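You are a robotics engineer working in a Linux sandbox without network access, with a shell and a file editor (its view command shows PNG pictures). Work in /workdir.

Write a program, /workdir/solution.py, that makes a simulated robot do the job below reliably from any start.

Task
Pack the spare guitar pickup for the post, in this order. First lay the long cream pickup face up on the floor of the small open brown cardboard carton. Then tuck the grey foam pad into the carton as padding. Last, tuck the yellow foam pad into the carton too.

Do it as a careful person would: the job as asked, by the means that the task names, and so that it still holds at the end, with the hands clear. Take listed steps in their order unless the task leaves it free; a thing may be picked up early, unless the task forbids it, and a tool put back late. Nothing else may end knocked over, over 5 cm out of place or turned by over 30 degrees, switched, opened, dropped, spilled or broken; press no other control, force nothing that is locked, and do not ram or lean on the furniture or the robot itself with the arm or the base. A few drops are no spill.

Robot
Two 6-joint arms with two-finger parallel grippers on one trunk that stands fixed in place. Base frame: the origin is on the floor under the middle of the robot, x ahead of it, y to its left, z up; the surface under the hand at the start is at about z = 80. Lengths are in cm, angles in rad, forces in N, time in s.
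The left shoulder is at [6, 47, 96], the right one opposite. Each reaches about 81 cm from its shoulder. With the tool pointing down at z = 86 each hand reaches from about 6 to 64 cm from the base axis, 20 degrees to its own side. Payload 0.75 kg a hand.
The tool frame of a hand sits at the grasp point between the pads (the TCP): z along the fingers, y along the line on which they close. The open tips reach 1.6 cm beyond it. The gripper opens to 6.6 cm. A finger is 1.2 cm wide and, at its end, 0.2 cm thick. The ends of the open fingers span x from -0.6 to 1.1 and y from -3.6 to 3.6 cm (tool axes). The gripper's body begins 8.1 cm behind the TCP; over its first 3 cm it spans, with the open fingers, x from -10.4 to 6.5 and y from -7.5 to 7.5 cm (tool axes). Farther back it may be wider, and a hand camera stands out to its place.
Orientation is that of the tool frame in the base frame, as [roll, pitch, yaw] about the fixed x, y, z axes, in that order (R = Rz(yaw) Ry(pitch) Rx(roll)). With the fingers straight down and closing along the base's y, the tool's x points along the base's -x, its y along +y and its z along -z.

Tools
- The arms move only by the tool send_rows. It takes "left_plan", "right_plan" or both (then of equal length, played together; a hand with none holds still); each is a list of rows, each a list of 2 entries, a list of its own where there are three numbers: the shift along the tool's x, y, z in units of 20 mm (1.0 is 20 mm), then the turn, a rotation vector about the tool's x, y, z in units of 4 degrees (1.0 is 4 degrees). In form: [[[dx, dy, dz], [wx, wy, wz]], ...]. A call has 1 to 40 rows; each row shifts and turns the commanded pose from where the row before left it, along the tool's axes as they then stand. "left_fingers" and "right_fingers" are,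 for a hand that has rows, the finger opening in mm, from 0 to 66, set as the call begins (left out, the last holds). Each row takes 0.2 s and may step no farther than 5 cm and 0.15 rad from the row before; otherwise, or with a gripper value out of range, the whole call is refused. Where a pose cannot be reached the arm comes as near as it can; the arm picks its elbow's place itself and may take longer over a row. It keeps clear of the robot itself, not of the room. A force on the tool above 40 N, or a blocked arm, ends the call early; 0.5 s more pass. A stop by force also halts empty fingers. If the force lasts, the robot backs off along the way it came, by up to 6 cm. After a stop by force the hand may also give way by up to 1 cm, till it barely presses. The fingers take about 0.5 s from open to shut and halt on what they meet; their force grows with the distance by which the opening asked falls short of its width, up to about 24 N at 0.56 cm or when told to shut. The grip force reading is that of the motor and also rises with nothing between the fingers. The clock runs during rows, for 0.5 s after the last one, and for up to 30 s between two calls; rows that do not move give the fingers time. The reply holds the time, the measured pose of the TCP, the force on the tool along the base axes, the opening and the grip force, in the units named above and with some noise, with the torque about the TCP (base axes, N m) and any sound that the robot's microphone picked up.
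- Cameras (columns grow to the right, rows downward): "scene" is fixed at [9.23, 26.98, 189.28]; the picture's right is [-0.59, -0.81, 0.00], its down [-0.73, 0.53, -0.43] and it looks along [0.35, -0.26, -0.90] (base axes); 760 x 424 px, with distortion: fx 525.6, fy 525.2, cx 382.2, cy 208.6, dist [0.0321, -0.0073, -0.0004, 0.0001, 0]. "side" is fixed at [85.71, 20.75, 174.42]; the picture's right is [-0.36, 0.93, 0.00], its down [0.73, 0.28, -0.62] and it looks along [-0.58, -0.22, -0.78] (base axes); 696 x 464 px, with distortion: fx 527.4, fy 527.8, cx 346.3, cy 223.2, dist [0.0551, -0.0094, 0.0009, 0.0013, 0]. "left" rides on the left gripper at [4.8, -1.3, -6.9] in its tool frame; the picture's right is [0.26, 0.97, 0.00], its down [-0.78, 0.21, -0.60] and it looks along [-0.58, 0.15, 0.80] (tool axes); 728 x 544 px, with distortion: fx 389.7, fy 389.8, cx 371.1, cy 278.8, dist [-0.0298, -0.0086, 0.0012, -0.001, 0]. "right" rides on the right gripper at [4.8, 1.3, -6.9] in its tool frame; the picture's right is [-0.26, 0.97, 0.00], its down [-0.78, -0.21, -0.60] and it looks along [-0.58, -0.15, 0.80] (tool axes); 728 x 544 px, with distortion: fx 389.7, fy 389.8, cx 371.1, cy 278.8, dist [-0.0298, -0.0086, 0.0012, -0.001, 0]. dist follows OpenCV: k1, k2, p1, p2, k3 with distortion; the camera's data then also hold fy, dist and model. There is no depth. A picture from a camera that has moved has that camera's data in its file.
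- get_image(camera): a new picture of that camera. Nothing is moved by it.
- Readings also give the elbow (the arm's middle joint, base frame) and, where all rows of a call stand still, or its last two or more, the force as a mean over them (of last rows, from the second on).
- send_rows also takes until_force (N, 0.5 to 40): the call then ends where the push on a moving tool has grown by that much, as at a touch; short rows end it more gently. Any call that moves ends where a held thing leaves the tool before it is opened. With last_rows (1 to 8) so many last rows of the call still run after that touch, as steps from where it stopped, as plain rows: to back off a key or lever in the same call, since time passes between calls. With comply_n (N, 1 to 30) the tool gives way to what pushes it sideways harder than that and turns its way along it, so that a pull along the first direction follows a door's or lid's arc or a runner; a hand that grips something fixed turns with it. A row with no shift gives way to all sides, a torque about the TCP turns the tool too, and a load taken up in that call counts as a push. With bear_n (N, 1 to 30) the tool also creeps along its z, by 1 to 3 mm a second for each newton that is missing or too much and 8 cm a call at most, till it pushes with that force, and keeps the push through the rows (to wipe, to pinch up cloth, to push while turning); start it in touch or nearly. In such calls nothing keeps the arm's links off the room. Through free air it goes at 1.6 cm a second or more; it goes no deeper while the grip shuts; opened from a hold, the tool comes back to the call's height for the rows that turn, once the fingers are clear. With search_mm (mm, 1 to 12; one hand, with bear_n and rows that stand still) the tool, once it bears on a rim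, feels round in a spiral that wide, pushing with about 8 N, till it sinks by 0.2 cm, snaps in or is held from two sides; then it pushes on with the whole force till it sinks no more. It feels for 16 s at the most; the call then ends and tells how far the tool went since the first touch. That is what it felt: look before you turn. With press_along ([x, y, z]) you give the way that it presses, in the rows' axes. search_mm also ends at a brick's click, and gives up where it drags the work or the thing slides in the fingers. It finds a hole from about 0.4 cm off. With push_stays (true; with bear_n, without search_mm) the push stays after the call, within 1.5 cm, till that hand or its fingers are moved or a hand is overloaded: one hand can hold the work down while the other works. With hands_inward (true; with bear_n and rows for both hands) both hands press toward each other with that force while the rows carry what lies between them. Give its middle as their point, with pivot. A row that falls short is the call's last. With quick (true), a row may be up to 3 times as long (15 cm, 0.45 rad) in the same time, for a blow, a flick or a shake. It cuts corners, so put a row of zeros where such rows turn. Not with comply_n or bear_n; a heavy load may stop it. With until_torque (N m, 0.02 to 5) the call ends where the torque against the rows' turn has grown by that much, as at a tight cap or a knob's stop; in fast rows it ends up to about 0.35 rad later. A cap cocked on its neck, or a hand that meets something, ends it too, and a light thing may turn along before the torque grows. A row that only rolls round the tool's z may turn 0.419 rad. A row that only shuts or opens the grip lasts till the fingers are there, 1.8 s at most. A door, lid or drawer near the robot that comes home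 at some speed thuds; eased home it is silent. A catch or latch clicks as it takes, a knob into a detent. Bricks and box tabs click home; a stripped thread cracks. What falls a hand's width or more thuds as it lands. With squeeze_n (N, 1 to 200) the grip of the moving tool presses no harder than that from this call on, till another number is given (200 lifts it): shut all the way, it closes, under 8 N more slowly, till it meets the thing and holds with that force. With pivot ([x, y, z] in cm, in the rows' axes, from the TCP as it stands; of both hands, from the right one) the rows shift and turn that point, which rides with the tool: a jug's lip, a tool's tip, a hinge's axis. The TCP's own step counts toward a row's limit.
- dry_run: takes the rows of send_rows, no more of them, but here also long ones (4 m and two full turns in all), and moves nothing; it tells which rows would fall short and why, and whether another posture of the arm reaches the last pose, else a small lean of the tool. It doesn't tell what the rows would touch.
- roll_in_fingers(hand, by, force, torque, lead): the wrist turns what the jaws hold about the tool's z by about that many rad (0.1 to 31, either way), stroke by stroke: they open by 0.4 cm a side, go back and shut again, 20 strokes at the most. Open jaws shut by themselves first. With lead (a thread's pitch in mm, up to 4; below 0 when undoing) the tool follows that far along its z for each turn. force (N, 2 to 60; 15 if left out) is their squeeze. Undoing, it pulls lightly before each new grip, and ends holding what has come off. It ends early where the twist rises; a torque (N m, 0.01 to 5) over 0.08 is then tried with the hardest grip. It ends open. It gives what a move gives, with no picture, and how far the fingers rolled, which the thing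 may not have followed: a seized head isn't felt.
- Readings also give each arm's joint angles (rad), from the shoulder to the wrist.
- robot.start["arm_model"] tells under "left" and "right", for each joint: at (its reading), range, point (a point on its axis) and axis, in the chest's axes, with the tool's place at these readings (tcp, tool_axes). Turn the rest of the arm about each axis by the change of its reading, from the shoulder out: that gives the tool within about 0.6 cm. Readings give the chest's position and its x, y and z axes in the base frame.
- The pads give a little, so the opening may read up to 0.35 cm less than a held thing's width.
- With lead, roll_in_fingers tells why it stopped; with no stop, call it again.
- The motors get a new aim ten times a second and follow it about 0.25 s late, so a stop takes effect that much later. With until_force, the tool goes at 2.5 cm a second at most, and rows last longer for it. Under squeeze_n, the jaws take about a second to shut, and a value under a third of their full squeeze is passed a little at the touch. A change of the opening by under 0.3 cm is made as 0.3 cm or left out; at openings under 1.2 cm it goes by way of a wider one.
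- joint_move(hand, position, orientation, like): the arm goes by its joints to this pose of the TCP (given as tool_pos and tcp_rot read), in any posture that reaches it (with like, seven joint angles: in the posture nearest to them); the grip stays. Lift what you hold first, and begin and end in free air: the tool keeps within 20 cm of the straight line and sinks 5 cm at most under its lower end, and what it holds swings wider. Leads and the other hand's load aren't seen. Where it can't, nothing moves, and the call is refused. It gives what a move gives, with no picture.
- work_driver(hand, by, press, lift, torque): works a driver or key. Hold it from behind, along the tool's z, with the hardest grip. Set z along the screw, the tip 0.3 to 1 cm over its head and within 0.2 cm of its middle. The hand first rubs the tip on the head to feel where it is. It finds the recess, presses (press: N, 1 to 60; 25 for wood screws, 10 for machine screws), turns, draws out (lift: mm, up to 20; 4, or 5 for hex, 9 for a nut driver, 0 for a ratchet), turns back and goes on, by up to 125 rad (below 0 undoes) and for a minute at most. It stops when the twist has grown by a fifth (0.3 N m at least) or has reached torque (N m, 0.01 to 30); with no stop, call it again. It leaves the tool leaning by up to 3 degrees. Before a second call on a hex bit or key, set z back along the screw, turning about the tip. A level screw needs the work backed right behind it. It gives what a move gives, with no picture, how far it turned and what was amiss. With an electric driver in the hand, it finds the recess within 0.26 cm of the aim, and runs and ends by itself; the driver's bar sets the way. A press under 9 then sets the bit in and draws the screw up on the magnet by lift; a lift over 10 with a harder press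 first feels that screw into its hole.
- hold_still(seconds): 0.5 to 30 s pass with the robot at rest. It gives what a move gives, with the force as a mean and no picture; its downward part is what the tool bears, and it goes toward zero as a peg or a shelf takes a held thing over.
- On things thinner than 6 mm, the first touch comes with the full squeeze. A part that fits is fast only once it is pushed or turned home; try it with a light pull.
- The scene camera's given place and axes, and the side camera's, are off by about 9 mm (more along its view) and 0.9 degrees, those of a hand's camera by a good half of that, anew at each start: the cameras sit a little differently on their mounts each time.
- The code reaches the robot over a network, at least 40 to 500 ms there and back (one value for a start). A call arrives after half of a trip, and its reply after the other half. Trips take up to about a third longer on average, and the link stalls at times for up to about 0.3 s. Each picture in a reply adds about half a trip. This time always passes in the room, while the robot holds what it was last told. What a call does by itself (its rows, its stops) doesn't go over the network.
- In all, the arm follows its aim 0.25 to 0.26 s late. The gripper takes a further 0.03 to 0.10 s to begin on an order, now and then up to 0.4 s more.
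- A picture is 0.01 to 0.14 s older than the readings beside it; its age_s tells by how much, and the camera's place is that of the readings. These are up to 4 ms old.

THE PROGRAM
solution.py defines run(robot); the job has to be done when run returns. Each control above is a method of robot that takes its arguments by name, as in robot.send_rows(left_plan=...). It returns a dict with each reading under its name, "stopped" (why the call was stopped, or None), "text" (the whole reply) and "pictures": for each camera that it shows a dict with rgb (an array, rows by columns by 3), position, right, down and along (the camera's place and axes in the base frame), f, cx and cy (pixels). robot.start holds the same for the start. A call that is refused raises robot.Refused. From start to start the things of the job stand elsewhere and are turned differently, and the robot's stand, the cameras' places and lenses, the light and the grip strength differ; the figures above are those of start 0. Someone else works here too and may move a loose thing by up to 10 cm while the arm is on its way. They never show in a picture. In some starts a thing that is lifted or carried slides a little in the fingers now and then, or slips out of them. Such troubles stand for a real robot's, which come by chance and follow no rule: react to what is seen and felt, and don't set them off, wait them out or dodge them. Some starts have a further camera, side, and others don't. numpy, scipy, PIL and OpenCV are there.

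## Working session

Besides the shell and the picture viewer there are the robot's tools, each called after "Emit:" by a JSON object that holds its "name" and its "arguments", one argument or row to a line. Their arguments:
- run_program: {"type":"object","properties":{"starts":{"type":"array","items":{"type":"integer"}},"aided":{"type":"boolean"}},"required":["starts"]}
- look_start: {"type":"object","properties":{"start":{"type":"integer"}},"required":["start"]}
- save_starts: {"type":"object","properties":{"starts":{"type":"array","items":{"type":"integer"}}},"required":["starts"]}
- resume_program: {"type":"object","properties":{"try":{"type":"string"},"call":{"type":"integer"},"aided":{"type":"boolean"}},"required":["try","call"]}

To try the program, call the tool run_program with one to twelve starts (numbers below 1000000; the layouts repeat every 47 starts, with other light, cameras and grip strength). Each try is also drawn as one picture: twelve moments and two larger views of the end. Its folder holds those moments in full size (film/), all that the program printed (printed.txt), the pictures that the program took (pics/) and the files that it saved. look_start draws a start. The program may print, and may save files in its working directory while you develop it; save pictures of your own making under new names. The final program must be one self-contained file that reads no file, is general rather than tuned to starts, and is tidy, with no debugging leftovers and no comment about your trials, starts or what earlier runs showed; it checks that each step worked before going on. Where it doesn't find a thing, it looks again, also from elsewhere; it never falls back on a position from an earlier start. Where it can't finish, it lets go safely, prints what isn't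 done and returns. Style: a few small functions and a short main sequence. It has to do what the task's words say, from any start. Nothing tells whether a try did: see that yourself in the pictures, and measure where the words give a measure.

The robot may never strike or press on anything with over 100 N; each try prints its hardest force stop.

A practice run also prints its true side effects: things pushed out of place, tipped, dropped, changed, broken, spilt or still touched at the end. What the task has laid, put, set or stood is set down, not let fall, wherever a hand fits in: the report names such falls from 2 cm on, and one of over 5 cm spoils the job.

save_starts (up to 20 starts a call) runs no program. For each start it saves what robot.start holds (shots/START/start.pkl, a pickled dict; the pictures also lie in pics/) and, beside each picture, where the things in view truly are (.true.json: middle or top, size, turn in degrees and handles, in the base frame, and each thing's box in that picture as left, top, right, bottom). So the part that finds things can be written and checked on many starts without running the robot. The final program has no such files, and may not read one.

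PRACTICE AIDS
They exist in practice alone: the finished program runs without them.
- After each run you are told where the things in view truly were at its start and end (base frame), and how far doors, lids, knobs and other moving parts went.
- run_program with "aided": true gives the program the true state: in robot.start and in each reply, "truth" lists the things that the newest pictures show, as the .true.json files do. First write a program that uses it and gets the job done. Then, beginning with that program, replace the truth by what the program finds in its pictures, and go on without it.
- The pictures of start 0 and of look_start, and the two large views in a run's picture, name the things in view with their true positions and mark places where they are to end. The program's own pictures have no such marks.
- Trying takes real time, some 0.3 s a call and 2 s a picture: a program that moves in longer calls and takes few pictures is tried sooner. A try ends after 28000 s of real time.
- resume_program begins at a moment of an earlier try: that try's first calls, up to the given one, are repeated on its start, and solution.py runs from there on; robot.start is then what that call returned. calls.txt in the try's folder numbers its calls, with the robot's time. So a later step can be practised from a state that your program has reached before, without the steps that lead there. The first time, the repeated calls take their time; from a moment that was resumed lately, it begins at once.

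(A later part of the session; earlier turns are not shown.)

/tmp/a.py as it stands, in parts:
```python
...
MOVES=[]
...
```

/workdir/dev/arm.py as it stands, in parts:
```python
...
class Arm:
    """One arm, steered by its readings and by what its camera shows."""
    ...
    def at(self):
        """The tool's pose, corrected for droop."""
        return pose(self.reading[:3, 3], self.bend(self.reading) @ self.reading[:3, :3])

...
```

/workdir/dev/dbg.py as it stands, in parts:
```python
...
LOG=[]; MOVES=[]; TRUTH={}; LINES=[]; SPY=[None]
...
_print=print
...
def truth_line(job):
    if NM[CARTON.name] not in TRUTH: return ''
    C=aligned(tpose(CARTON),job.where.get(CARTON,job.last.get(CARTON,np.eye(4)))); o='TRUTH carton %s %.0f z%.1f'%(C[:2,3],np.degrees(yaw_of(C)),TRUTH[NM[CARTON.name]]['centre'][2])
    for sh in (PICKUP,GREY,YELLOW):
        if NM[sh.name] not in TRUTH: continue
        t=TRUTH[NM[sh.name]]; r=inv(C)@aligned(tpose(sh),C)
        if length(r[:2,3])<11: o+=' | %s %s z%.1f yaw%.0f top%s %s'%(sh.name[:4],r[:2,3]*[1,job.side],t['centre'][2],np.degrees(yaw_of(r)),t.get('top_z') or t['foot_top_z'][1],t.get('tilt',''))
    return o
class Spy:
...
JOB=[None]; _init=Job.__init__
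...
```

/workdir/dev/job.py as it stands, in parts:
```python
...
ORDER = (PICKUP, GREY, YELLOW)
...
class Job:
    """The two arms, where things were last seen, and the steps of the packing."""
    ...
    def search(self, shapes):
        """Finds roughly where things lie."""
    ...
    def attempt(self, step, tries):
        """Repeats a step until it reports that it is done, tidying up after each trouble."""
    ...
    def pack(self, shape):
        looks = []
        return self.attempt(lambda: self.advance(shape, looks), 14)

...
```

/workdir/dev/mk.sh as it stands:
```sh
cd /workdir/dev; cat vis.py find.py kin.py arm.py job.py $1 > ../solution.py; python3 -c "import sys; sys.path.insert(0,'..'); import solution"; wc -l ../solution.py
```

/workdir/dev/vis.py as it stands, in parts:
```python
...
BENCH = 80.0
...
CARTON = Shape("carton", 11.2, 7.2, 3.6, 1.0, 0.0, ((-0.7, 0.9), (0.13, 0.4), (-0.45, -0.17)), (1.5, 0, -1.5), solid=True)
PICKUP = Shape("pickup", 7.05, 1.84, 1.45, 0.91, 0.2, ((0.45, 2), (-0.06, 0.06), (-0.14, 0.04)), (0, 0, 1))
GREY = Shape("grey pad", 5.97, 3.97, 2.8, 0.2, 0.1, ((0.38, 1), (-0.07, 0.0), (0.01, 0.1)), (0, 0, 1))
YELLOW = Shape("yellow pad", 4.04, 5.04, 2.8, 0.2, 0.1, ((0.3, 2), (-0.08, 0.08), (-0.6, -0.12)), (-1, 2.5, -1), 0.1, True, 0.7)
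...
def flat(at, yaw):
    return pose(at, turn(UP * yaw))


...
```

Emit:
{"name": "run_program", "arguments": {
  "starts": [105,100,101,102,103,104],
  "aided": true
}}

```text
start 105: the program ran to its end; ended at 166 s after 117 calls; force stops 0; side effects: none; picture: runs/041_start105/film.png
truly, at the start (base frame, cm): cream spare pickup middle [34.3, -38.8, 80.7], turned 117.0 degrees; screw box top [48.2, -10.4, 80.4], turned -62.0 degrees; grey foam cleaning pad middle [36.7, 0.6, 81.4]; open screw carton middle [48.2, -10.4, 81.8], turned -62.0 degrees; yellow foam wax applicator middle [44.1, -40.4, 81.4]; nine volt battery middle [31.5, -9.9, 80.8], turned -90.0 degrees; red test probe middle [64.5, 0.0, 80.6], turned -90.0 degrees; white index card middle [58.0, -24.0, 80.0], turned -90.0 degrees; black test probe middle [64.5, 8.0, 80.6], turned -90.0 degrees; third tuning peg middle [59.8, 21.7, 83.3], turned to 0.0 degrees (shut 0.0, open 360.0); third string post middle [62.9, 21.7, 85.7], turned to 0.0 degrees (shut 0.0, open 360.0)
truly, at the end (base frame, cm): cream spare pickup middle [46.9, -12.5, 81.1], turned -60.0 degrees; screw box top [48.4, -10.5, 80.4], turned -60.0 degrees; grey foam cleaning pad middle [50.1, -11.9, 81.8]; open screw carton middle [48.4, -10.5, 81.8], turned -60.0 degrees; yellow foam wax applicator middle [47.5, -7.4, 81.8]; rubber stamp middle [55.0, -56.0, 83.9], turned -90.0 degrees; ink pad lid middle [53.5, -66.5, 81.4], turned to -0.0 degrees (shut 0.0, open 115.0); black ink pad middle [53.7, -66.5, 80.6], turned -90.0 degrees; maple finish sample middle [62.0, -38.0, 80.6], turned -86.0 degrees
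truly, parts that move: third tuning peg turns from 0 (shut) to 360 (open) degrees: 0 at the start, 0 to 0 on the way, 0 at the end; third string post turns from 0 (shut) to 360 (open) degrees: 0 at the start, 0 to 0 on the way, 0 at the end; ink pad lid turns from 0 (shut) to 115 (open) degrees: -0 at the start, -0 to -0 on the way, -0 at the end; control plate tone knob turns from 0 (shut) to 300 (open) degrees: 0 at the start, 0 to 0 on the way, 0 at the end; control plate volume knob turns from 0 (shut) to 300 (open) degrees: 0 at the start, 0 to 0 on the way, 0 at the end; sixth string post turns from 0 (shut) to 360 (open) degrees: -0 at the start, -0 to -0 on the way, -0 at the end; second tuning peg turns from 0 (shut) to 360 (open) degrees: 0 at the start, 0 to 0 on the way, 0 at the end; second string post turns from 0 (shut) to 360 (open) degrees: 0 at the start, 0 to 0 on the way, 0 at the end
end t166 right TRUTH carton [ 48.4 -10.5] 120 z81.8 | pick [-0.98  2.3 ] z81.1 yaw0 top81.9 0 | grey [-2.06 -0.77] z81.8 yaw2 top83.2  | yell [ 3.13 -0.77] z81.8 yaw5 top83.2

start 100: the program ran to its end; ended at 228 s after 165 calls; force stops 0; side effects: none; picture: runs/041_start100/film.png
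truly, at the start (base frame, cm): cream spare pickup middle [40.4, -10.0, 80.7], turned -86.0 degrees; screw box top [51.1, 13.2, 80.4], turned 44.0 degrees; grey foam cleaning pad middle [47.9, 29.7, 81.4]; open screw carton middle [51.1, 13.2, 81.8], turned 44.0 degrees; yellow foam wax applicator middle [48.0, -11.6, 81.4]; nine volt battery middle [36.5, 18.9, 80.8], turned -90.0 degrees; third tuning peg middle [64.8, 26.7, 83.3], turned to 0.0 degrees (shut 0.0, open 360.0); second tuning peg middle [64.8, 30.1, 83.3], turned to 0.0 degrees (shut 0.0, open 360.0); first tuning peg middle [64.8, 33.5, 83.3], turned to 0.0 degrees (shut 0.0, open 360.0); third string post middle [67.9, 26.7, 85.7], turned to 0.0 degrees (shut 0.0, open 360.0); second string post middle [67.9, 30.1, 85.7], turned to 0.0 degrees (shut 0.0, open 360.0); first string post middle [67.9, 33.5, 85.7], turned to 0.0 degrees (shut 0.0, open 360.0); sixth string post middle [72.1, 26.7, 85.7], turned to -0.0 degrees (shut 0.0, open 360.0); fifth string post middle [72.1, 30.1, 85.7], turned to -0.0 degrees (shut 0.0, open 360.0); fourth string post middle [72.1, 33.5, 85.7], turned to -0.0 degrees (shut 0.0, open 360.0)
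truly, at the end (base frame, cm): cream spare pickup middle [48.6, 13.9, 81.1], turned 49.0 degrees; screw box top [51.0, 13.1, 80.4], turned 49.0 degrees; grey foam cleaning pad middle [50.1, 11.0, 81.8]; open screw carton middle [51.0, 13.1, 81.8], turned 49.0 degrees; yellow foam wax applicator middle [53.7, 15.0, 81.9]; nine volt battery middle [36.5, 18.9, 80.8], turned -90.0 degrees; rubber stamp middle [60.0, -51.0, 83.9], turned -90.0 degrees; ink pad lid middle [58.5, -61.5, 81.4], turned to -0.0 degrees (shut 0.0, open 115.0); black ink pad middle [58.7, -61.5, 80.6], turned -90.0 degrees
truly, parts that move: third tuning peg turns from 0 (shut) to 360 (open) degrees: 0 at the start, 0 to 0 on the way, 0 at the end; second tuning peg turns from 0 (shut) to 360 (open) degrees: 0 at the start, 0 to 0 on the way, 0 at the end; first tuning peg turns from 0 (shut) to 360 (open) degrees: 0 at the start, 0 to 0 on the way, 0 at the end; third string post turns from 0 (shut) to 360 (open) degrees: 0 at the start, 0 to 0 on the way, 0 at the end; second string post turns from 0 (shut) to 360 (open) degrees: 0 at the start, 0 to 0 on the way, 0 at the end; first string post turns from 0 (shut) to 360 (open) degrees: 0 at the start, 0 to 0 on the way, 0 at the end; sixth string post turns from 0 (shut) to 360 (open) degrees: -0 at the start, -0 to -0 on the way, -0 at the end; fifth string post turns from 0 (shut) to 360 (open) degrees: -0 at the start, -0 to -0 on the way, -0 at the end
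end t228 left TRUTH carton [51.  13.1] 49 z81.8 | pick [-0.97  2.34] z81.1 yaw-0 top81.9 0 | grey [-2.18 -0.7 ] z81.8 yaw3 top83.2  | yell [ 3.21 -0.79] z81.9 yaw2 top83.4

start 101: the program ran to its end; ended at 285 s after 168 calls; force stops 0; side effects: none; picture: runs/041_start101/film.png
truly, at the start (base frame, cm): cream spare pickup middle [37.8, -1.3, 80.7], turned 101.0 degrees; screw box top [47.1, -1.0, 80.4], turned 55.0 degrees; grey foam cleaning pad middle [38.6, 30.8, 81.4]; open screw carton middle [47.1, -1.0, 81.8], turned 55.0 degrees; yellow foam wax applicator middle [42.4, -14.1, 81.4]; nine volt battery middle [35.4, 11.8, 80.8], turned -90.0 degrees; white index card middle [58.0, -14.0, 80.0], turned -90.0 degrees; maple finish sample middle [62.0, -28.0, 80.6], turned -86.0 degrees; third tuning peg middle [59.8, 31.7, 83.3], turned to 0.0 degrees (shut 0.0, open 360.0); red test probe middle [64.5, 10.0, 80.6], turned -90.0 degrees; third string post middle [62.9, 31.7, 85.7], turned to 0.0 degrees (shut 0.0, open 360.0); second tuning peg middle [59.8, 35.1, 83.3], turned to 0.0 degrees (shut 0.0, open 360.0); second string post middle [62.9, 35.1, 85.7], turned to 0.0 degrees (shut 0.0, open 360.0); first tuning peg middle [59.8, 38.5, 83.3], turned to 0.0 degrees (shut 0.0, open 360.0)
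truly, at the end (base frame, cm): cream spare pickup middle [43.8, -0.5, 81.1], turned 56.0 degrees; screw box top [46.2, -1.0, 80.4], turned 56.0 degrees; grey foam cleaning pad middle [45.5, -3.3, 81.8]; open screw carton middle [46.2, -1.0, 81.8], turned 56.0 degrees; yellow foam wax applicator middle [48.6, 0.9, 81.9]; ink pad lid middle [53.5, -56.5, 81.4], turned to -0.0 degrees (shut 0.0, open 115.0); rubber stamp middle [55.0, -46.0, 83.9], turned -90.0 degrees; black ink pad middle [53.7, -56.5, 80.6], turned -90.0 degrees; first tuning peg middle [59.8, 38.5, 83.3], turned to 0.0 degrees (shut 0.0, open 360.0); second tuning peg middle [59.8, 35.1, 83.3], turned to 0.0 degrees (shut 0.0, open 360.0); first string post middle [62.9, 38.5, 85.7], turned to 0.0 degrees (shut 0.0, open 360.0); third tuning peg middle [59.8, 31.7, 83.3], turned to 0.0 degrees (shut 0.0, open 360.0); second string post middle [62.9, 35.1, 85.7], turned to 0.0 degrees (shut 0.0, open 360.0)
truly, parts that move: third tuning peg turns from 0 (shut) to 360 (open) degrees: 0 at the start, 0 to 0 on the way, 0 at the end; third string post turns from 0 (shut) to 360 (open) degrees: 0 at the start, 0 to 0 on the way, 0 at the end; second tuning peg turns from 0 (shut) to 360 (open) degrees: 0 at the start, 0 to 0 on the way, 0 at the end; second string post turns from 0 (shut) to 360 (open) degrees: 0 at the start, 0 to 0 on the way, 0 at the end; first tuning peg turns from 0 (shut) to 360 (open) degrees: 0 at the start, 0 to 0 on the way, 0 at the end; first string post turns from 0 (shut) to 360 (open) degrees: 0 at the start, 0 to 0 on the way, 0 at the end; ink pad lid turns from 0 (shut) to 115 (open) degrees: -0 at the start, -0 to -0 on the way, -0 at the end; control plate tone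 knob turns from 0 (shut) to 300 (open) degrees: 0 at the start, 0 to 0 on the way, 0 at the end
#17 Trying again: the right arm stopped: stopped in row 6 (right hand): the held thing left the tool; the commanded pose is now the measured one
end t285 right TRUTH carton [46.2 -1. ] 56 z81.8 | pick [-0.93  2.27] z81.1 yaw0 top81.9 0 | grey [-2.3  -0.71] z81.8 yaw-1 top83.2  | yell [ 2.92 -0.93] z81.9 yaw2 top83.6

start 102: the program ran to its end; ended at 160 s after 131 calls; force stops 0; side effects: none; picture: runs/041_start102/film.png
truly, at the start (base frame, cm): cream spare pickup middle [32.9, -20.1, 80.7], turned 52.0 degrees; screw box top [46.7, -2.1, 80.4], turned -112.0 degrees; grey foam cleaning pad middle [50.7, 15.9, 81.4]; open screw carton middle [46.7, -2.1, 81.8], turned -112.0 degrees; yellow foam wax applicator middle [47.0, -13.7, 81.4]; nine volt battery middle [36.5, 8.4, 80.8], turned -90.0 degrees; white index card middle [63.0, -14.0, 80.0], turned -90.0 degrees
truly, at the end (base frame, cm): cream spare pickup middle [43.8, -2.4, 81.1], turned 69.0 degrees; screw box top [46.2, -2.4, 80.4], turned -111.0 degrees; grey foam cleaning pad middle [46.1, -4.7, 81.8]; open screw carton middle [46.2, -2.4, 81.8], turned -111.0 degrees; yellow foam wax applicator middle [48.1, 0.3, 82.0]; ink pad lid middle [58.5, -56.5, 81.4], turned to -0.0 degrees (shut 0.0, open 115.0); rubber stamp middle [60.0, -46.0, 83.9], turned -90.0 degrees; black ink pad middle [58.7, -56.5, 80.6], turned -90.0 degrees
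truly, parts that move: ink pad lid turns from 0 (shut) to 115 (open) degrees: -0 at the start, -0 to -0 on the way, -0 at the end; control plate tone knob turns from 0 (shut) to 300 (open) degrees: 0 at the start, 0 to 0 on the way, 0 at the end; third tuning peg turns from 0 (shut) to 360 (open) degrees: 0 at the start, 0 to 0 on the way, 0 at the end; third string post turns from 0 (shut) to 360 (open) degrees: 0 at the start, 0 to 0 on the way, 0 at the end; control plate volume knob turns from 0 (shut) to 300 (open) degrees: 0 at the start, 0 to 0 on the way, 0 at the end; second tuning peg turns from 0 (shut) to 360 (open) degrees: 0 at the start, 0 to 0 on the way, 0 at the end; sixth string post turns from 0 (shut) to 360 (open) degrees: -0 at the start, -0 to -0 on the way, -0 at the end; second string post turns from 0 (shut) to 360 (open) degrees: 0 at the start, 0 to 0 on the way, 0 at the end
end t160 right TRUTH carton [46.2 -2.4] 69 z81.8 | pick [-0.86  2.24] z81.1 yaw0 top81.9 0 | grey [-2.18 -0.73] z81.8 yaw-1 top83.2  | yell [ 3.2  -0.81] z82.0 yaw2 top83.5

start 103: the program ran to its end; ended at 193 s after 146 calls; force stops 0; side effects: none; picture: runs/041_start103/film.png
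truly, at the start (base frame, cm): cream spare pickup middle [25.5, 0.4, 80.7], turned 128.0 degrees; screw box top [45.8, -0.3, 80.4], turned 2.0 degrees; grey foam cleaning pad middle [45.1, 24.0, 81.4]; open screw carton middle [45.8, -0.3, 81.8], turned 2.0 degrees; yellow foam wax applicator middle [33.2, -10.2, 81.4]; nine volt battery middle [31.5, 16.0, 80.8], turned -90.0 degrees; third tuning peg middle [59.8, 21.7, 83.3], turned to 0.0 degrees (shut 0.0, open 360.0); second tuning peg middle [59.8, 25.1, 83.3], turned to 0.0 degrees (shut 0.0, open 360.0); third string post middle [62.9, 21.7, 85.7], turned to 0.0 degrees (shut 0.0, open 360.0); second string post middle [62.9, 25.1, 85.7], turned to 0.0 degrees (shut 0.0, open 360.0); first tuning peg middle [59.8, 28.5, 83.3], turned to 0.0 degrees (shut 0.0, open 360.0); white index card middle [58.0, -24.0, 80.0], turned -90.0 degrees; first string post middle [62.9, 28.5, 85.7], turned to 0.0 degrees (shut 0.0, open 360.0); sixth string post middle [67.1, 21.7, 85.7], turned to -0.0 degrees (shut 0.0, open 360.0); black test probe middle [64.5, 8.0, 80.6], turned -90.0 degrees; fifth string post middle [67.1, 25.1, 85.7], turned to -0.0 degrees (shut 0.0, open 360.0)
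truly, at the end (base frame, cm): cream spare pickup middle [42.0, -7.4, 81.1], turned -2.0 degrees; screw box top [42.9, -5.1, 80.4], turned -2.0 degrees; grey foam cleaning pad middle [40.7, -4.2, 81.8]; open screw carton middle [42.9, -5.1, 81.8], turned -2.0 degrees; yellow foam wax applicator middle [45.9, -4.4, 81.9]; rubber stamp middle [55.0, -56.0, 83.9], turned -90.0 degrees; ink pad lid middle [53.5, -66.5, 81.4], turned to -0.0 degrees (shut 0.0, open 115.0); black ink pad middle [53.7, -66.5, 80.6], turned -90.0 degrees; nine volt battery middle [31.5, 16.0, 80.8], turned -90.0 degrees; maple finish sample middle [62.0, -38.0, 80.6], turned -86.0 degrees
truly, parts that move: third tuning peg turns from 0 (shut) to 360 (open) degrees: 0 at the start, 0 to 0 on the way, 0 at the end; second tuning peg turns from 0 (shut) to 360 (open) degrees: 0 at the start, 0 to 0 on the way, 0 at the end; third string post turns from 0 (shut) to 360 (open) degrees: 0 at the start, 0 to 0 on the way, 0 at the end; second string post turns from 0 (shut) to 360 (open) degrees: 0 at the start, 0 to 0 on the way, 0 at the end; first tuning peg turns from 0 (shut) to 360 (open) degrees: 0 at the start, 0 to 0 on the way, 0 at the end; first string post turns from 0 (shut) to 360 (open) degrees: 0 at the start, 0 to 0 on the way, 0 at the end; sixth string post turns from 0 (shut) to 360 (open) degrees: -0 at the start, -0 to -0 on the way, -0 at the end; fifth string post turns from 0 (shut) to 360 (open) degrees: -0 at the start, -0 to -0 on the way, -0 at the end
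end t193 right TRUTH carton [42.9 -5.1] -2 z81.8 | pick [-0.82  2.33] z81.1 yaw-0 top81.9 0 | grey [-2.23 -0.82] z81.8 yaw1 top83.2  | yell [ 2.97 -0.8 ] z81.9 yaw-1 top83.4

start 104: the program ran to its end; ended at 156 s after 117 calls; force stops 0; side effects: none; picture: runs/041_start104/film.png
truly, at the start (base frame, cm): cream spare pickup middle [27.6, -21.5, 80.7], turned -118.0 degrees; screw box top [43.3, -23.3, 80.4], turned -147.0 degrees; grey foam cleaning pad middle [46.3, -3.9, 81.4]; open screw carton middle [43.3, -23.3, 81.8], turned -147.0 degrees; yellow foam wax applicator middle [34.3, -36.5, 81.4]; first tuning peg middle [59.8, 28.5, 83.3], turned to 0.0 degrees (shut 0.0, open 360.0); cork-faced neck rest middle [65.0, 40.0, 81.8], turned -90.0 degrees; second tuning peg middle [59.8, 25.1, 83.3], turned to 0.0 degrees (shut 0.0, open 360.0); rubber stamp middle [55.0, -56.0, 83.9], turned -90.0 degrees; third tuning peg middle [59.8, 21.7, 83.3], turned to 0.0 degrees (shut 0.0, open 360.0); ink pad lid middle [53.5, -66.5, 81.4], turned to -0.0 degrees (shut 0.0, open 115.0); black ink pad middle [53.7, -66.5, 80.6], turned -90.0 degrees; fourth tuning peg middle [70.2, 28.5, 83.3], turned to -0.0 degrees (shut 0.0, open 360.0); maple finish sample middle [62.0, -38.0, 80.6], turned -86.0 degrees; fifth tuning peg middle [70.2, 25.1, 83.3], turned to -0.0 degrees (shut 0.0, open 360.0); sixth tuning peg middle [70.2, 21.7, 83.3], turned to -0.0 degrees (shut 0.0, open 360.0)
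truly, at the end (base frame, cm): cream spare pickup middle [43.5, -25.6, 81.1], turned -147.0 degrees; screw box top [43.1, -23.1, 80.4], turned -146.0 degrees; grey foam cleaning pad middle [41.0, -23.5, 81.8]; open screw carton middle [43.1, -23.1, 81.8], turned -146.0 degrees; yellow foam wax applicator middle [45.4, -20.6, 81.9]; rubber stamp middle [55.0, -56.0, 83.9], turned -90.0 degrees; ink pad lid middle [53.5, -66.5, 81.4], turned to -0.0 degrees (shut 0.0, open 115.0); black ink pad middle [53.7, -66.5, 80.6], turned -90.0 degrees
truly, parts that move: first tuning peg turns from 0 (shut) to 360 (open) degrees: 0 at the start, 0 to 0 on the way, 0 at the end; second tuning peg turns from 0 (shut) to 360 (open) degrees: 0 at the start, 0 to 0 on the way, 0 at the end; third tuning peg turns from 0 (shut) to 360 (open) degrees: 0 at the start, 0 to 0 on the way, 0 at the end; ink pad lid turns from 0 (shut) to 115 (open) degrees: -0 at the start, -0 to -0 on the way, -0 at the end; fourth tuning peg turns from 0 (shut) to 360 (open) degrees: -0 at the start, -0 to -0 on the way, -0 at the end; fifth tuning peg turns from 0 (shut) to 360 (open) degrees: -0 at the start, -0 to -0 on the way, -0 at the end; sixth tuning peg turns from 0 (shut) to 360 (open) degrees: -0 at the start, -0 to -0 on the way, -0 at the end; control plate tone knob turns from 0 (shut) to 300 (open) degrees: 0 at the start, 0 to 0 on the way, 0 at the end
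end t156 right TRUTH carton [ 43.1 -23.1] 34 z81.8 | pick [-1.07  2.3 ] z81.1 yaw-1 top81.9 0 | grey [-1.96 -0.84] z81.8 yaw3 top83.2  | yell [ 3.3  -0.79] z81.9 yaw-1 top83.4
```

```bash
cd /workdir/dev; cat x7.py x8.py; echo ----; cat x5.py x6.py x3.py
```

```text
def resumed(robot,start,side):
    S=_pk.load(open(f'/workdir/shots/{start}/start.pkl','rb')); now=dict(robot.start)
    sp=Spy(robot); sp.start={**S,**{k:v for k,v in now.items() if k!='pictures'}}; sp.start['arm_model']=S['arm_model']
    job=Job(sp); arm=job.packer=job.arms[side=='right']
    for a in job.arms: a.parked=a is not arm; a.mount=Arm(type('R',(),{'start':S})(),a.side).mount
    arm.look()
    C=tpose(CARTON); P=carry(inv(C),TRUTH[NM[GREY.name]]['centre'])
    if P[0]>0: C=C@flat([0,0,0],np.pi)
    job.where[CARTON]=C; job.side=1 if carry(inv(C),TRUTH[NM[PICKUP.name]]['centre'])[1]>0 else -1
    job.handled=set(ORDER); job.packed=set(ORDER)
    return job,arm
def ytruth(job):
    C=aligned(tpose(CARTON),job.where[CARTON]); t=TRUTH[NM[YELLOW.name]]
    return 'Y c %s top %s corners %s'%(carry(inv(C),t['centre'])*[1,job.side,1],t['top_z'],(carry(inv(C),[[*c[:2],80] for c in t['corners']])[:,:2]*[1,job.side]).round(1).tolist())
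def ys(job):
    C=aligned(tpose(CARTON),job.where[CARTON]); t=TRUTH[NM[YELLOW.name]]; c=carry(inv(C),t['corners'])*[1,job.side,1]
    n=np.cross(c[2]-c[0],c[3]-c[1]); n=n/length(n)*np.sign(n[2])
    return 'Y %s top %s n %s G %s C %s'%(carry(inv(C),t['centre'])*[1,job.side,1],t['top_z'],np.degrees(np.arcsin(n[:2])).round(),carry(inv(C),TRUTH[NM[GREY.name]]['centre']),C[:2,3])
def path(job,arm,pts):
    fr=job.where[CARTON]; lean=arm.lean(fr,[3,0,6.5])[1]
    for k,(u,v,h,o) in enumerate(pts):
        arm.go(fr,job.slot((u,v),h),lean,opening=o,touching=h<4.4)
        if h<4.4: arm.look(); _print('  ',(u,v,h,o),carry(inv(fr)@arm.at,TIP)*[1,job.side,1],arm.opening,ys(job))
    arm.rise(7); arm.look(); _print('=>',ys(job))
def run(robot):
    job,arm=resumed(robot,38,'left')
    _print(ys(job)); v=job.survey(YELLOW); job.survey(YELLOW)
    for _ in range(2):
        path(job,arm,[(2.9,.5,6.5,3.6),(2.9,.5,4.8,3.6),(2.9,.5,2.1,3.6),(2.9,-.4,2.1,2.0),(2.9,-.4,1.4,2.0),(2.9,0,1.6,3.0)]); job.survey(YELLOW)
    open('log.txt','w').write('\n'.join(LINES))
----

import random
DROPS=[3]
_hover=Job.hover
def _h(self,arm,place,lean):
    shape=arm.held
    if shape is PICKUP and DROPS[0] and (DROPS[0]==3 or PICKUP not in self.fallen):
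        DROPS[0]-=1
        rnd=random.Random(int(abs(self.robot.start['right_tool_pos'][0])*100)+DROPS[0])
        off=(rnd.uniform(-1,1),rnd.choice((-1,1))*rnd.uniform(*[(1.5,1.9),(1.3,1.8),(1.0,1.6)][DROPS[0]]))
        frame=self.where[CARTON]@flat([0,0,0],rnd.uniform(-.1,.1))
        arm.go(frame,self.carrying(arm,self.slot(off,RIM+3),lean),lean)
        arm.go(frame,self.carrying(arm,self.slot(off,RIM+2.2),lean),lean,within=.4)
        note_pic(arm); z=TRUTH[NM[shape.name]]['centre'][2]
        arm.fingers(shape.width+1.0); arm.fingers(1.5); note_pic(arm)
        _print('#%d DROP'%SPY[0].n,z,truth_line(self)[5:])
        raise Trouble('fake')
    return _hover(self,arm,place,lean)
Job.hover=_h
_put=Job.put_in
def _p(self,shape,pitch):
    _put(self,shape,pitch); self.packer.look(); _print('#%d LAID'%SPY[0].n,truth_line(self)[5:])
Job.put_in=_p
_sp=Job.spread
Job.spread=lambda self,T: self.lay_again(T) if DROPS[0] else _sp(self,T)
def _pack(self,shape):
    if shape is not PICKUP: return True
    L={}
    return self.attempt(lambda: self.advance(shape,L.setdefault(DROPS[0],[])),20)
Job.pack=_pack

import random
TODO=[(PICKUP,0,5.0),(PICKUP,1,2.2),(GREY,0,5.9),(YELLOW,0,6.4)]
_hover=Job.hover
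def _h(self,arm,place,lean):
    shape=arm.held
    if TODO and TODO[0][0] is shape:
        _,ins,y=TODO.pop(0)
        rnd=random.Random(int(abs(self.robot.start['right_tool_pos'][0])*100)+len(TODO))
        frame=self.where[CARTON]; off=(rnd.uniform(-1,1),y*(rnd.choice((1,-1)) if ins else 1)); lean=(lean[0],0)
        arm.go(frame,self.carrying(arm,self.slot(off,RIM+3),lean),lean)
        arm.go(frame,self.carrying(arm,self.slot(off,RIM+(1.7 if ins else .2)),lean),lean,within=.3)
        arm.fingers(shape.width+1.0); arm.rise(9); arm.fingers(1.5); note_pic(arm)
        _print('#%d DROP'%SPY[0].n,shape.name,truth_line(self)[5:])
        raise Trouble('fake')
    return _hover(self,arm,place,lean)
Job.hover=_h
_drag=Job.drag
def _d(self,arm,lean,way):
    _drag(self,arm,lean,way); arm.look(); _print('#%d DRAG %.1f'%(SPY[0].n,way),truth_line(self)[5:])
Job.drag=_d

DROPS=[3]; _put=Job.put_in
def _p(self,shape,pitch):
    if shape is PICKUP and DROPS[0]:
        DROPS[0]-=1; arm=self.packer; T=self.where[PICKUP]; s=np.sign(carry(inv(T),arm.chain.shoulder)[1])
        arm.move(hand(T,[0,0,11],(0,0))); arm.move(hand(T,[0,0,[8.5,7.5,8.5][DROPS[0]]],(0,s*np.radians([62,50,56][DROPS[0]]))))
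        arm.fingers(3.4); arm.fingers(1.5); arm.move(hand(T,[0,0,11],(0,0))); arm.look(); t=TRUTH[NM['pickup']]; _print('#%d DROP'%SPY[0].n,t['centre'],t['tilt'])
        raise Trouble('fake')
    return _put(self,shape,pitch)
Job.put_in=_p
_ro=Job.roll_over
def _r(self,arm,*a):
    f=self.form[PICKUP].name[14:]; t0=TRUTH[NM['pickup']]['tilt']; _ro(self,arm,*a); arm.look(); t=TRUTH[NM['pickup']]; _print('#%d ROLL'%SPY[0].n,f,t0,'->',t['tilt'],t['centre'])
Job.roll_over=_r
_pack=Job.pack
Job.pack=lambda self,shape: _pack(self,shape) if shape is PICKUP else True
```

```bash
cd /workdir/dev; cat > x10.py <<'E'

def run(robot):
    S=_pk.load(open('/workdir/shots/105/start.pkl','rb')); now=dict(robot.start)
    sp=Spy(robot); sp.start={**S,**{k:v for k,v in now.items() if k!='pictures'}}; sp.start['arm_model']=S['arm_model']
    job=Job(sp); arm=job.packer=job.arms[1]
    for a in job.arms: a.parked=a is not arm; a.mount=Arm(type('R',(),{'start':S})(),a.side).mount
    job.last[PICKUP]=flat([*arm.at[:2,3],BENCH],np.radians(-66))
    try:
        job.search([CARTON,GREY,YELLOW])
        job.where[PICKUP]=job.last[PICKUP]; job.handled.add(PICKUP); job.fallen.add(PICKUP)
        for shape in ORDER: job.pack(shape)
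        job.attempt(job.withdraw,3)
    finally:
        _print('end t%.0f'%SPY[0].clock,JOB[0].packer.side,truth_line(JOB[0]))
        open('log.txt','w').write('\n'.join(LINES)); _pk.dump(LOG,open('log.pkl','wb')); _pk.dump(MOVES,open('moves.pkl','wb'))
E
sh mk.sh "dbg.py x10.py"
```

```text
1197 ../solution.py
```

Emit:
{"name": "resume_program", "arguments": {
  "try": "040_start105",
  "call": 19,
  "aided": true
}}

```text
start 105: the program ran to its end; ended at 356 s after 225 calls; force stops 0; side effects: none; picture: runs/042_start105/film.png
truly, at the start (base frame, cm): cream spare pickup middle [34.3, -38.8, 80.7], turned 117.0 degrees; screw box top [48.2, -10.4, 80.4], turned -62.0 degrees; grey foam cleaning pad middle [36.7, 0.6, 81.4]; open screw carton middle [48.2, -10.4, 81.8], turned -62.0 degrees; yellow foam wax applicator middle [44.1, -40.4, 81.4]; nine volt battery middle [31.5, -9.9, 80.8], turned -90.0 degrees; red test probe middle [64.5, 0.0, 80.6], turned -90.0 degrees; white index card middle [58.0, -24.0, 80.0], turned -90.0 degrees; black test probe middle [64.5, 8.0, 80.6], turned -90.0 degrees; third tuning peg middle [59.8, 21.7, 83.3], turned to 0.0 degrees (shut 0.0, open 360.0); third string post middle [62.9, 21.7, 85.7], turned to 0.0 degrees (shut 0.0, open 360.0)
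truly, at the end (base frame, cm): cream spare pickup middle [47.3, -12.7, 81.1], turned 119.0 degrees; screw box top [48.8, -10.7, 80.4], turned -60.0 degrees; grey foam cleaning pad middle [50.5, -12.1, 82.4]; open screw carton middle [48.8, -10.7, 81.8], turned -60.0 degrees; yellow foam wax applicator middle [48.0, -7.6, 81.8]; rubber stamp middle [55.0, -56.0, 83.9], turned -90.0 degrees; ink pad lid middle [53.5, -66.5, 81.4], turned to -0.0 degrees (shut 0.0, open 115.0); black ink pad middle [53.7, -66.5, 80.6], turned -90.0 degrees
truly, parts that move: third tuning peg turns from 0 (shut) to 360 (open) degrees: 0 at the start, 0 to 0 on the way, 0 at the end; third string post turns from 0 (shut) to 360 (open) degrees: 0 at the start, 0 to 0 on the way, 0 at the end; ink pad lid turns from 0 (shut) to 115 (open) degrees: -0 at the start, -0 to -0 on the way, -0 at the end; control plate tone knob turns from 0 (shut) to 300 (open) degrees: 0 at the start, 0 to 0 on the way, 0 at the end; control plate volume knob turns from 0 (shut) to 300 (open) degrees: 0 at the start, 0 to 0 on the way, 0 at the end; sixth string post turns from 0 (shut) to 360 (open) degrees: -0 at the start, -0 to -0 on the way, -0 at the end; second tuning peg turns from 0 (shut) to 360 (open) degrees: 0 at the start, 0 to 0 on the way, 0 at the end; second string post turns from 0 (shut) to 360 (open) degrees: 0 at the start, 0 to 0 on the way, 0 at the end
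#25 Trying again: the right arm stopped: it cannot go any further
#26 Trying again: the right arm stopped: stopped in row 8 (right hand): the held thing left the tool; the commanded pose is now the measured one
#48 Trying again: the pickup is not in the fingers
#112 Trying again: the right arm stopped: stopped in row 6 (right hand): the held thing left the tool; the commanded pose is now the measured one
end t356 right TRUTH carton [ 48.8 -10.7] 120 z81.8 | pick [-0.98  2.3 ] z81.1 yaw-1 top81.9 0 | grey [-2.06 -0.77] z82.4 yaw6 top84.3  | yell [ 3.08 -0.86] z81.8 yaw3 top83.3
```

```bash
cd /workdir; grep -v '^left_\|^right_\|^clock' runs/042_start105/log.txt | sed -n 8,75p | cut -c1-230
```

```text
#5 t41    lying pickup None droop [-1.22  0.72  0.  ] TRUTH carton [ 48.2 -10.4] 118 z81.8
#5 t41 == fetch pickup
#6 t49    r to [ 33.08 -36.95  91.  ] err [0.23 0.26 0.92] rot 1.6 tilt 0 F [12.  4.  0.] o 6.6 0.0
#7 t49    fit rec pickup on its face [ 29.53 -40.3   80.17] yaw -73 tilt 0.8 e1.00 s1.00 seen1.00 col0.98
#8 t52    r to [ 28.81 -37.91  91.17] err [0.35 0.24 0.83] rot 1.6 tilt 0 F [13.  5. -2.] o 6.6 0.1
#9 t52    fit rec pickup on its face [ 29.65 -40.44  80.47] yaw -73 tilt 2.5 e1.00 s0.97 seen1.00 col0.93
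#10 t57    r to [ 23.99 -50.03 100.  ] err [0.12 0.05 0.18] rot 0.8 tilt 0 F [  1.   2. -10.] o 6.6 0.1
#13 t62    r to [ 28.93 -38.04  91.47] err [ 0.3  -0.16  0.67] rot 1.8 tilt 0 F [-10.  -4.  -1.] o 6.6 0.1
#14 t62    fit rec pickup on its face [ 29.69 -40.4   80.51] yaw -74 tilt 2.8 e1.00 s0.89 seen1.00 col0.91
#14 t62 == roll_over right  
#15 t64    r to [ 29.69 -40.4   87.51] err [-0.01  0.04  0.56] rot 1.0 tilt 0 F [1. 2. 8.] o 6.6 0.2
#16 t64    fit rec pickup on its face [ 29.81 -40.59  80.13] yaw -73 tilt 2.8 e1.00 s0.98 seen1.00 col0.78
#17 t66    r to [ 29.81 -40.59  84.43] err [-0.03  0.07  0.02] rot 0.5 tilt 0 F [2. 1. 9.] o 3.41 0.0
#18 t66    fit rec pickup on its face [ 29.75 -40.6   80.04] yaw -73 tilt 1.3 e1.00 s1.00 seen0.99 col0.86
#18 t66 == pinch right 
#19 t68    r to [ 29.75 -40.6   83.9 ] err [0.18 0.06 0.19] rot 0.5 tilt 26 F [13.  5. -4.] o 3.41 0.0
#20 t69    r to [ 29.75 -40.6   83.1 ] err [-0.01  0.06  0.02] rot 0.4 tilt 26 F [ 1. -1.  8.] o 3.41 0.1
#21 t70    r to [ 29.75 -40.6   82.1 ] err [ 0.05 -0.04 -0.06] rot 0.3 tilt 26 F [ 3. -4.  7.] o 3.41 0.1
#22 t72    r to [ 29.75 -40.6   80.65] err [ 0.03 -0.17  0.29] rot 0.6 tilt 26 F [-6. -6.  8.] o 3.41 0.5
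#24 t74    hold pickup [-0.37 -0.11 -0.3 ] [ 2. -0. -1.] e0.14 s0.21 col0.00 in_hand [0.34 0.   2.45] true [0.46 0.09 1.72] 179
#25 t75 TEXT clock: 75.1
#25 t75    r to [ 29.81 -40.75  86.  ] err [-0.07 -0.15 -5.13] rot 0.4 tilt 26 F [5. 5. 1.] o 2.14 31.8
#25 t75 >> Trying again: the right arm stopped: it cannot go any further
#25 t75 == recover
#26 t78 TEXT clock: 77.8
#26 t78    r to [ 29.73 -40.9   88.  ] err [-0.46 -0.08 -0.71] rot 1.5 tilt 26 F [-1.  2. -4.] o 1.46 0.0
#26 t78 >> Trying again: the right arm stopped: stopped in row 8 (right hand): the held thing left the tool; the commanded pose is now the measured one
#26 t78 == recover
#27 t79    r to [ 29.27 -40.98  88.  ] err [-0.21 -0.06 -0.46] rot 0.7 tilt 25 F [  3.   2. -13.] o 1.46 0.0
#27 t79 == survey pickup
#28 t86    r to [ 49.46 -12.52  90.92] err [-0.67  0.64 -1.49] rot 4.3 tilt 0 F [-23. -18.  -4.] o 6.57 0.1
#29 t86    fit rec carton [ 48.37 -10.31  79.91] yaw 115 tilt 0.3 e1.00 s0.99 seen0.85 col0.79
#29 t86    fit rec pickup None
#29 t86    lying pickup None droop [-1.23  0.93  0.  ] TRUTH carton [ 48.2 -10.4] 118 z81.8
#29 t86 == fetch pickup
#30 t91    r to [ 23.99 -50.03 100.  ] err [-0.12  0.01 -0.48] rot 2.9 tilt 0 F [13. -1.  4.] o 6.57 0.1
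#33 t96    r to [ 28.04 -39.07  91.  ] err [ 0.42 -0.01 -0.23] rot 0.5 tilt 0 F [-3. -2.  6.] o 6.57 0.1
#34 t96    fit rec pickup on its face [ 33.73 -39.65  80.13] yaw -106 tilt 1.5 e1.00 s1.00 seen1.00 col0.93
#35 t99    r to [ 34.42 -37.25  91.13] err [-0.08  0.05 -0.56] rot 1.1 tilt 0 F [-13.  -4.  -4.] o 6.57 0.1
#36 t99    fit rec pickup on its face [ 33.74 -39.23  80.37] yaw -107 tilt 2.8 e0.95 s0.89 seen1.00 col0.96
#36 t99 == roll_over right  
#37 t107    r to [ 33.74 -39.23  87.37] err [-0.34 -0.41 -0.83] rot 3.0 tilt 0 F [-0.  2.  5.] o 6.57 0.1
#38 t107    fit rec pickup on its face [ 33.61 -39.47  80.13] yaw 73 tilt 3.1 e1.00 s0.99 seen1.00 col0.93
#39 t108    r to [ 33.61 -39.47  84.43] err [-0.5  -0.28 -0.8 ] rot 1.7 tilt 0 F [2. 0. 8.] o 3.38 0.0
#40 t108    fit rec pickup on its face [ 33.65 -39.44  80.05] yaw 73 tilt 1.1 e1.00 s1.00 seen1.00 col0.94
#40 t108 == pinch right 
#41 t110    r to [ 33.65 -39.44  83.9 ] err [-0.03 -0.09 -0.18] rot 0.6 tilt 26 F [13.  7. -4.] o 3.38 0.0
#42 t112    r to [ 33.65 -39.44  83.1 ] err [ 0.08 -0.03  0.06] rot 0.5 tilt 26 F [2. 2. 8.] o 3.38 0.0
#43 t113    r to [ 33.65 -39.44  82.1 ] err [ 0.14 -0.25  0.14] rot 0.5 tilt 26 F [ 0.  4. 10.] o 3.35 0.1
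#44 t114    r to [ 33.65 -39.44  80.65] err [0.82 0.14 1.45] rot 2.4 tilt 26 F [-14.  -3.  37.] o 3.19 0.1
#46 t115    hold pickup [ 0.29 -0.28 -0.6 ] [-2.  5. -1.] e0.27 s0.42 col0.00 in_hand [0.34 0.   2.45] true [-0.17 -0.82  2.45] 180
#47 t118    r to [ 33.89 -39.39  86.  ] err [-0.4   0.39 -0.21] rot 1.9 tilt 27 F [  2.   2. -11.] o 1.49 0.1
#48 t118 >> Trying again: the pickup is not in the fingers
#48 t118 == recover
#49 t119    r to [ 33.48 -38.99  88.  ] err [ 0.02  0.04 -0.09] rot 0.4 tilt 25 F [  0.   0. -12.] o 1.49 0.1
#49 t119 == survey pickup
#50 t122    r to [ 49.4  -12.6   90.91] err [-0.11 -0.2  -0.83] rot 1.4 tilt 0 F [-25. -20.  -6.] o 6.57 0.0
#51 t122    fit rec carton [ 48.39 -10.25  79.85] yaw 115 tilt 0.7 e1.00 s0.97 seen1.00 col0.69
#51 t122    fit rec pickup None
#51 t122    lying pickup None droop [-1.67  1.31  0.  ] TRUTH carton [ 48.2 -10.4] 118 z81.8
#51 t122 == fetch pickup
#52 t127    r to [ 23.99 -50.03 100.  ] err [ 0.06 -0.28  0.02] rot 0.7 tilt 0 F [13. -1.  4.] o 6.57 0.0
#55 t130    r to [ 32.27 -40.9   91.  ] err [ 0.09 -0.01 -0.15] rot 0.8 tilt 0 F [-10.  -3.   0.] o 6.57 0.1
#56 t130    fit rec pickup on its face [ 34.25 -39.79  80.1 ] yaw 74 tilt 1.1 e1.00 s1.00 seen1.00 col0.98
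#56 t130 == roll_over right  
#57 t133    r to [ 34.25 -39.79  87.1 ] err [ 0.03 -0.08 -0.22] rot 0.9 tilt 0 F [-13.  -4.   0.] o 6.57 0.0
#58 t133    fit rec pickup on its face [ 34.22 -39.6   80.07] yaw 74 tilt 2.0 e1.00 s1.00 seen1.00 col0.94
#59 t134    r to [ 34.22 -39.6   84.37] err [ 0.16 -0.01  0.3 ] rot 0.4 tilt 0 F [3. 0. 7.] o 3.38 0.0
```

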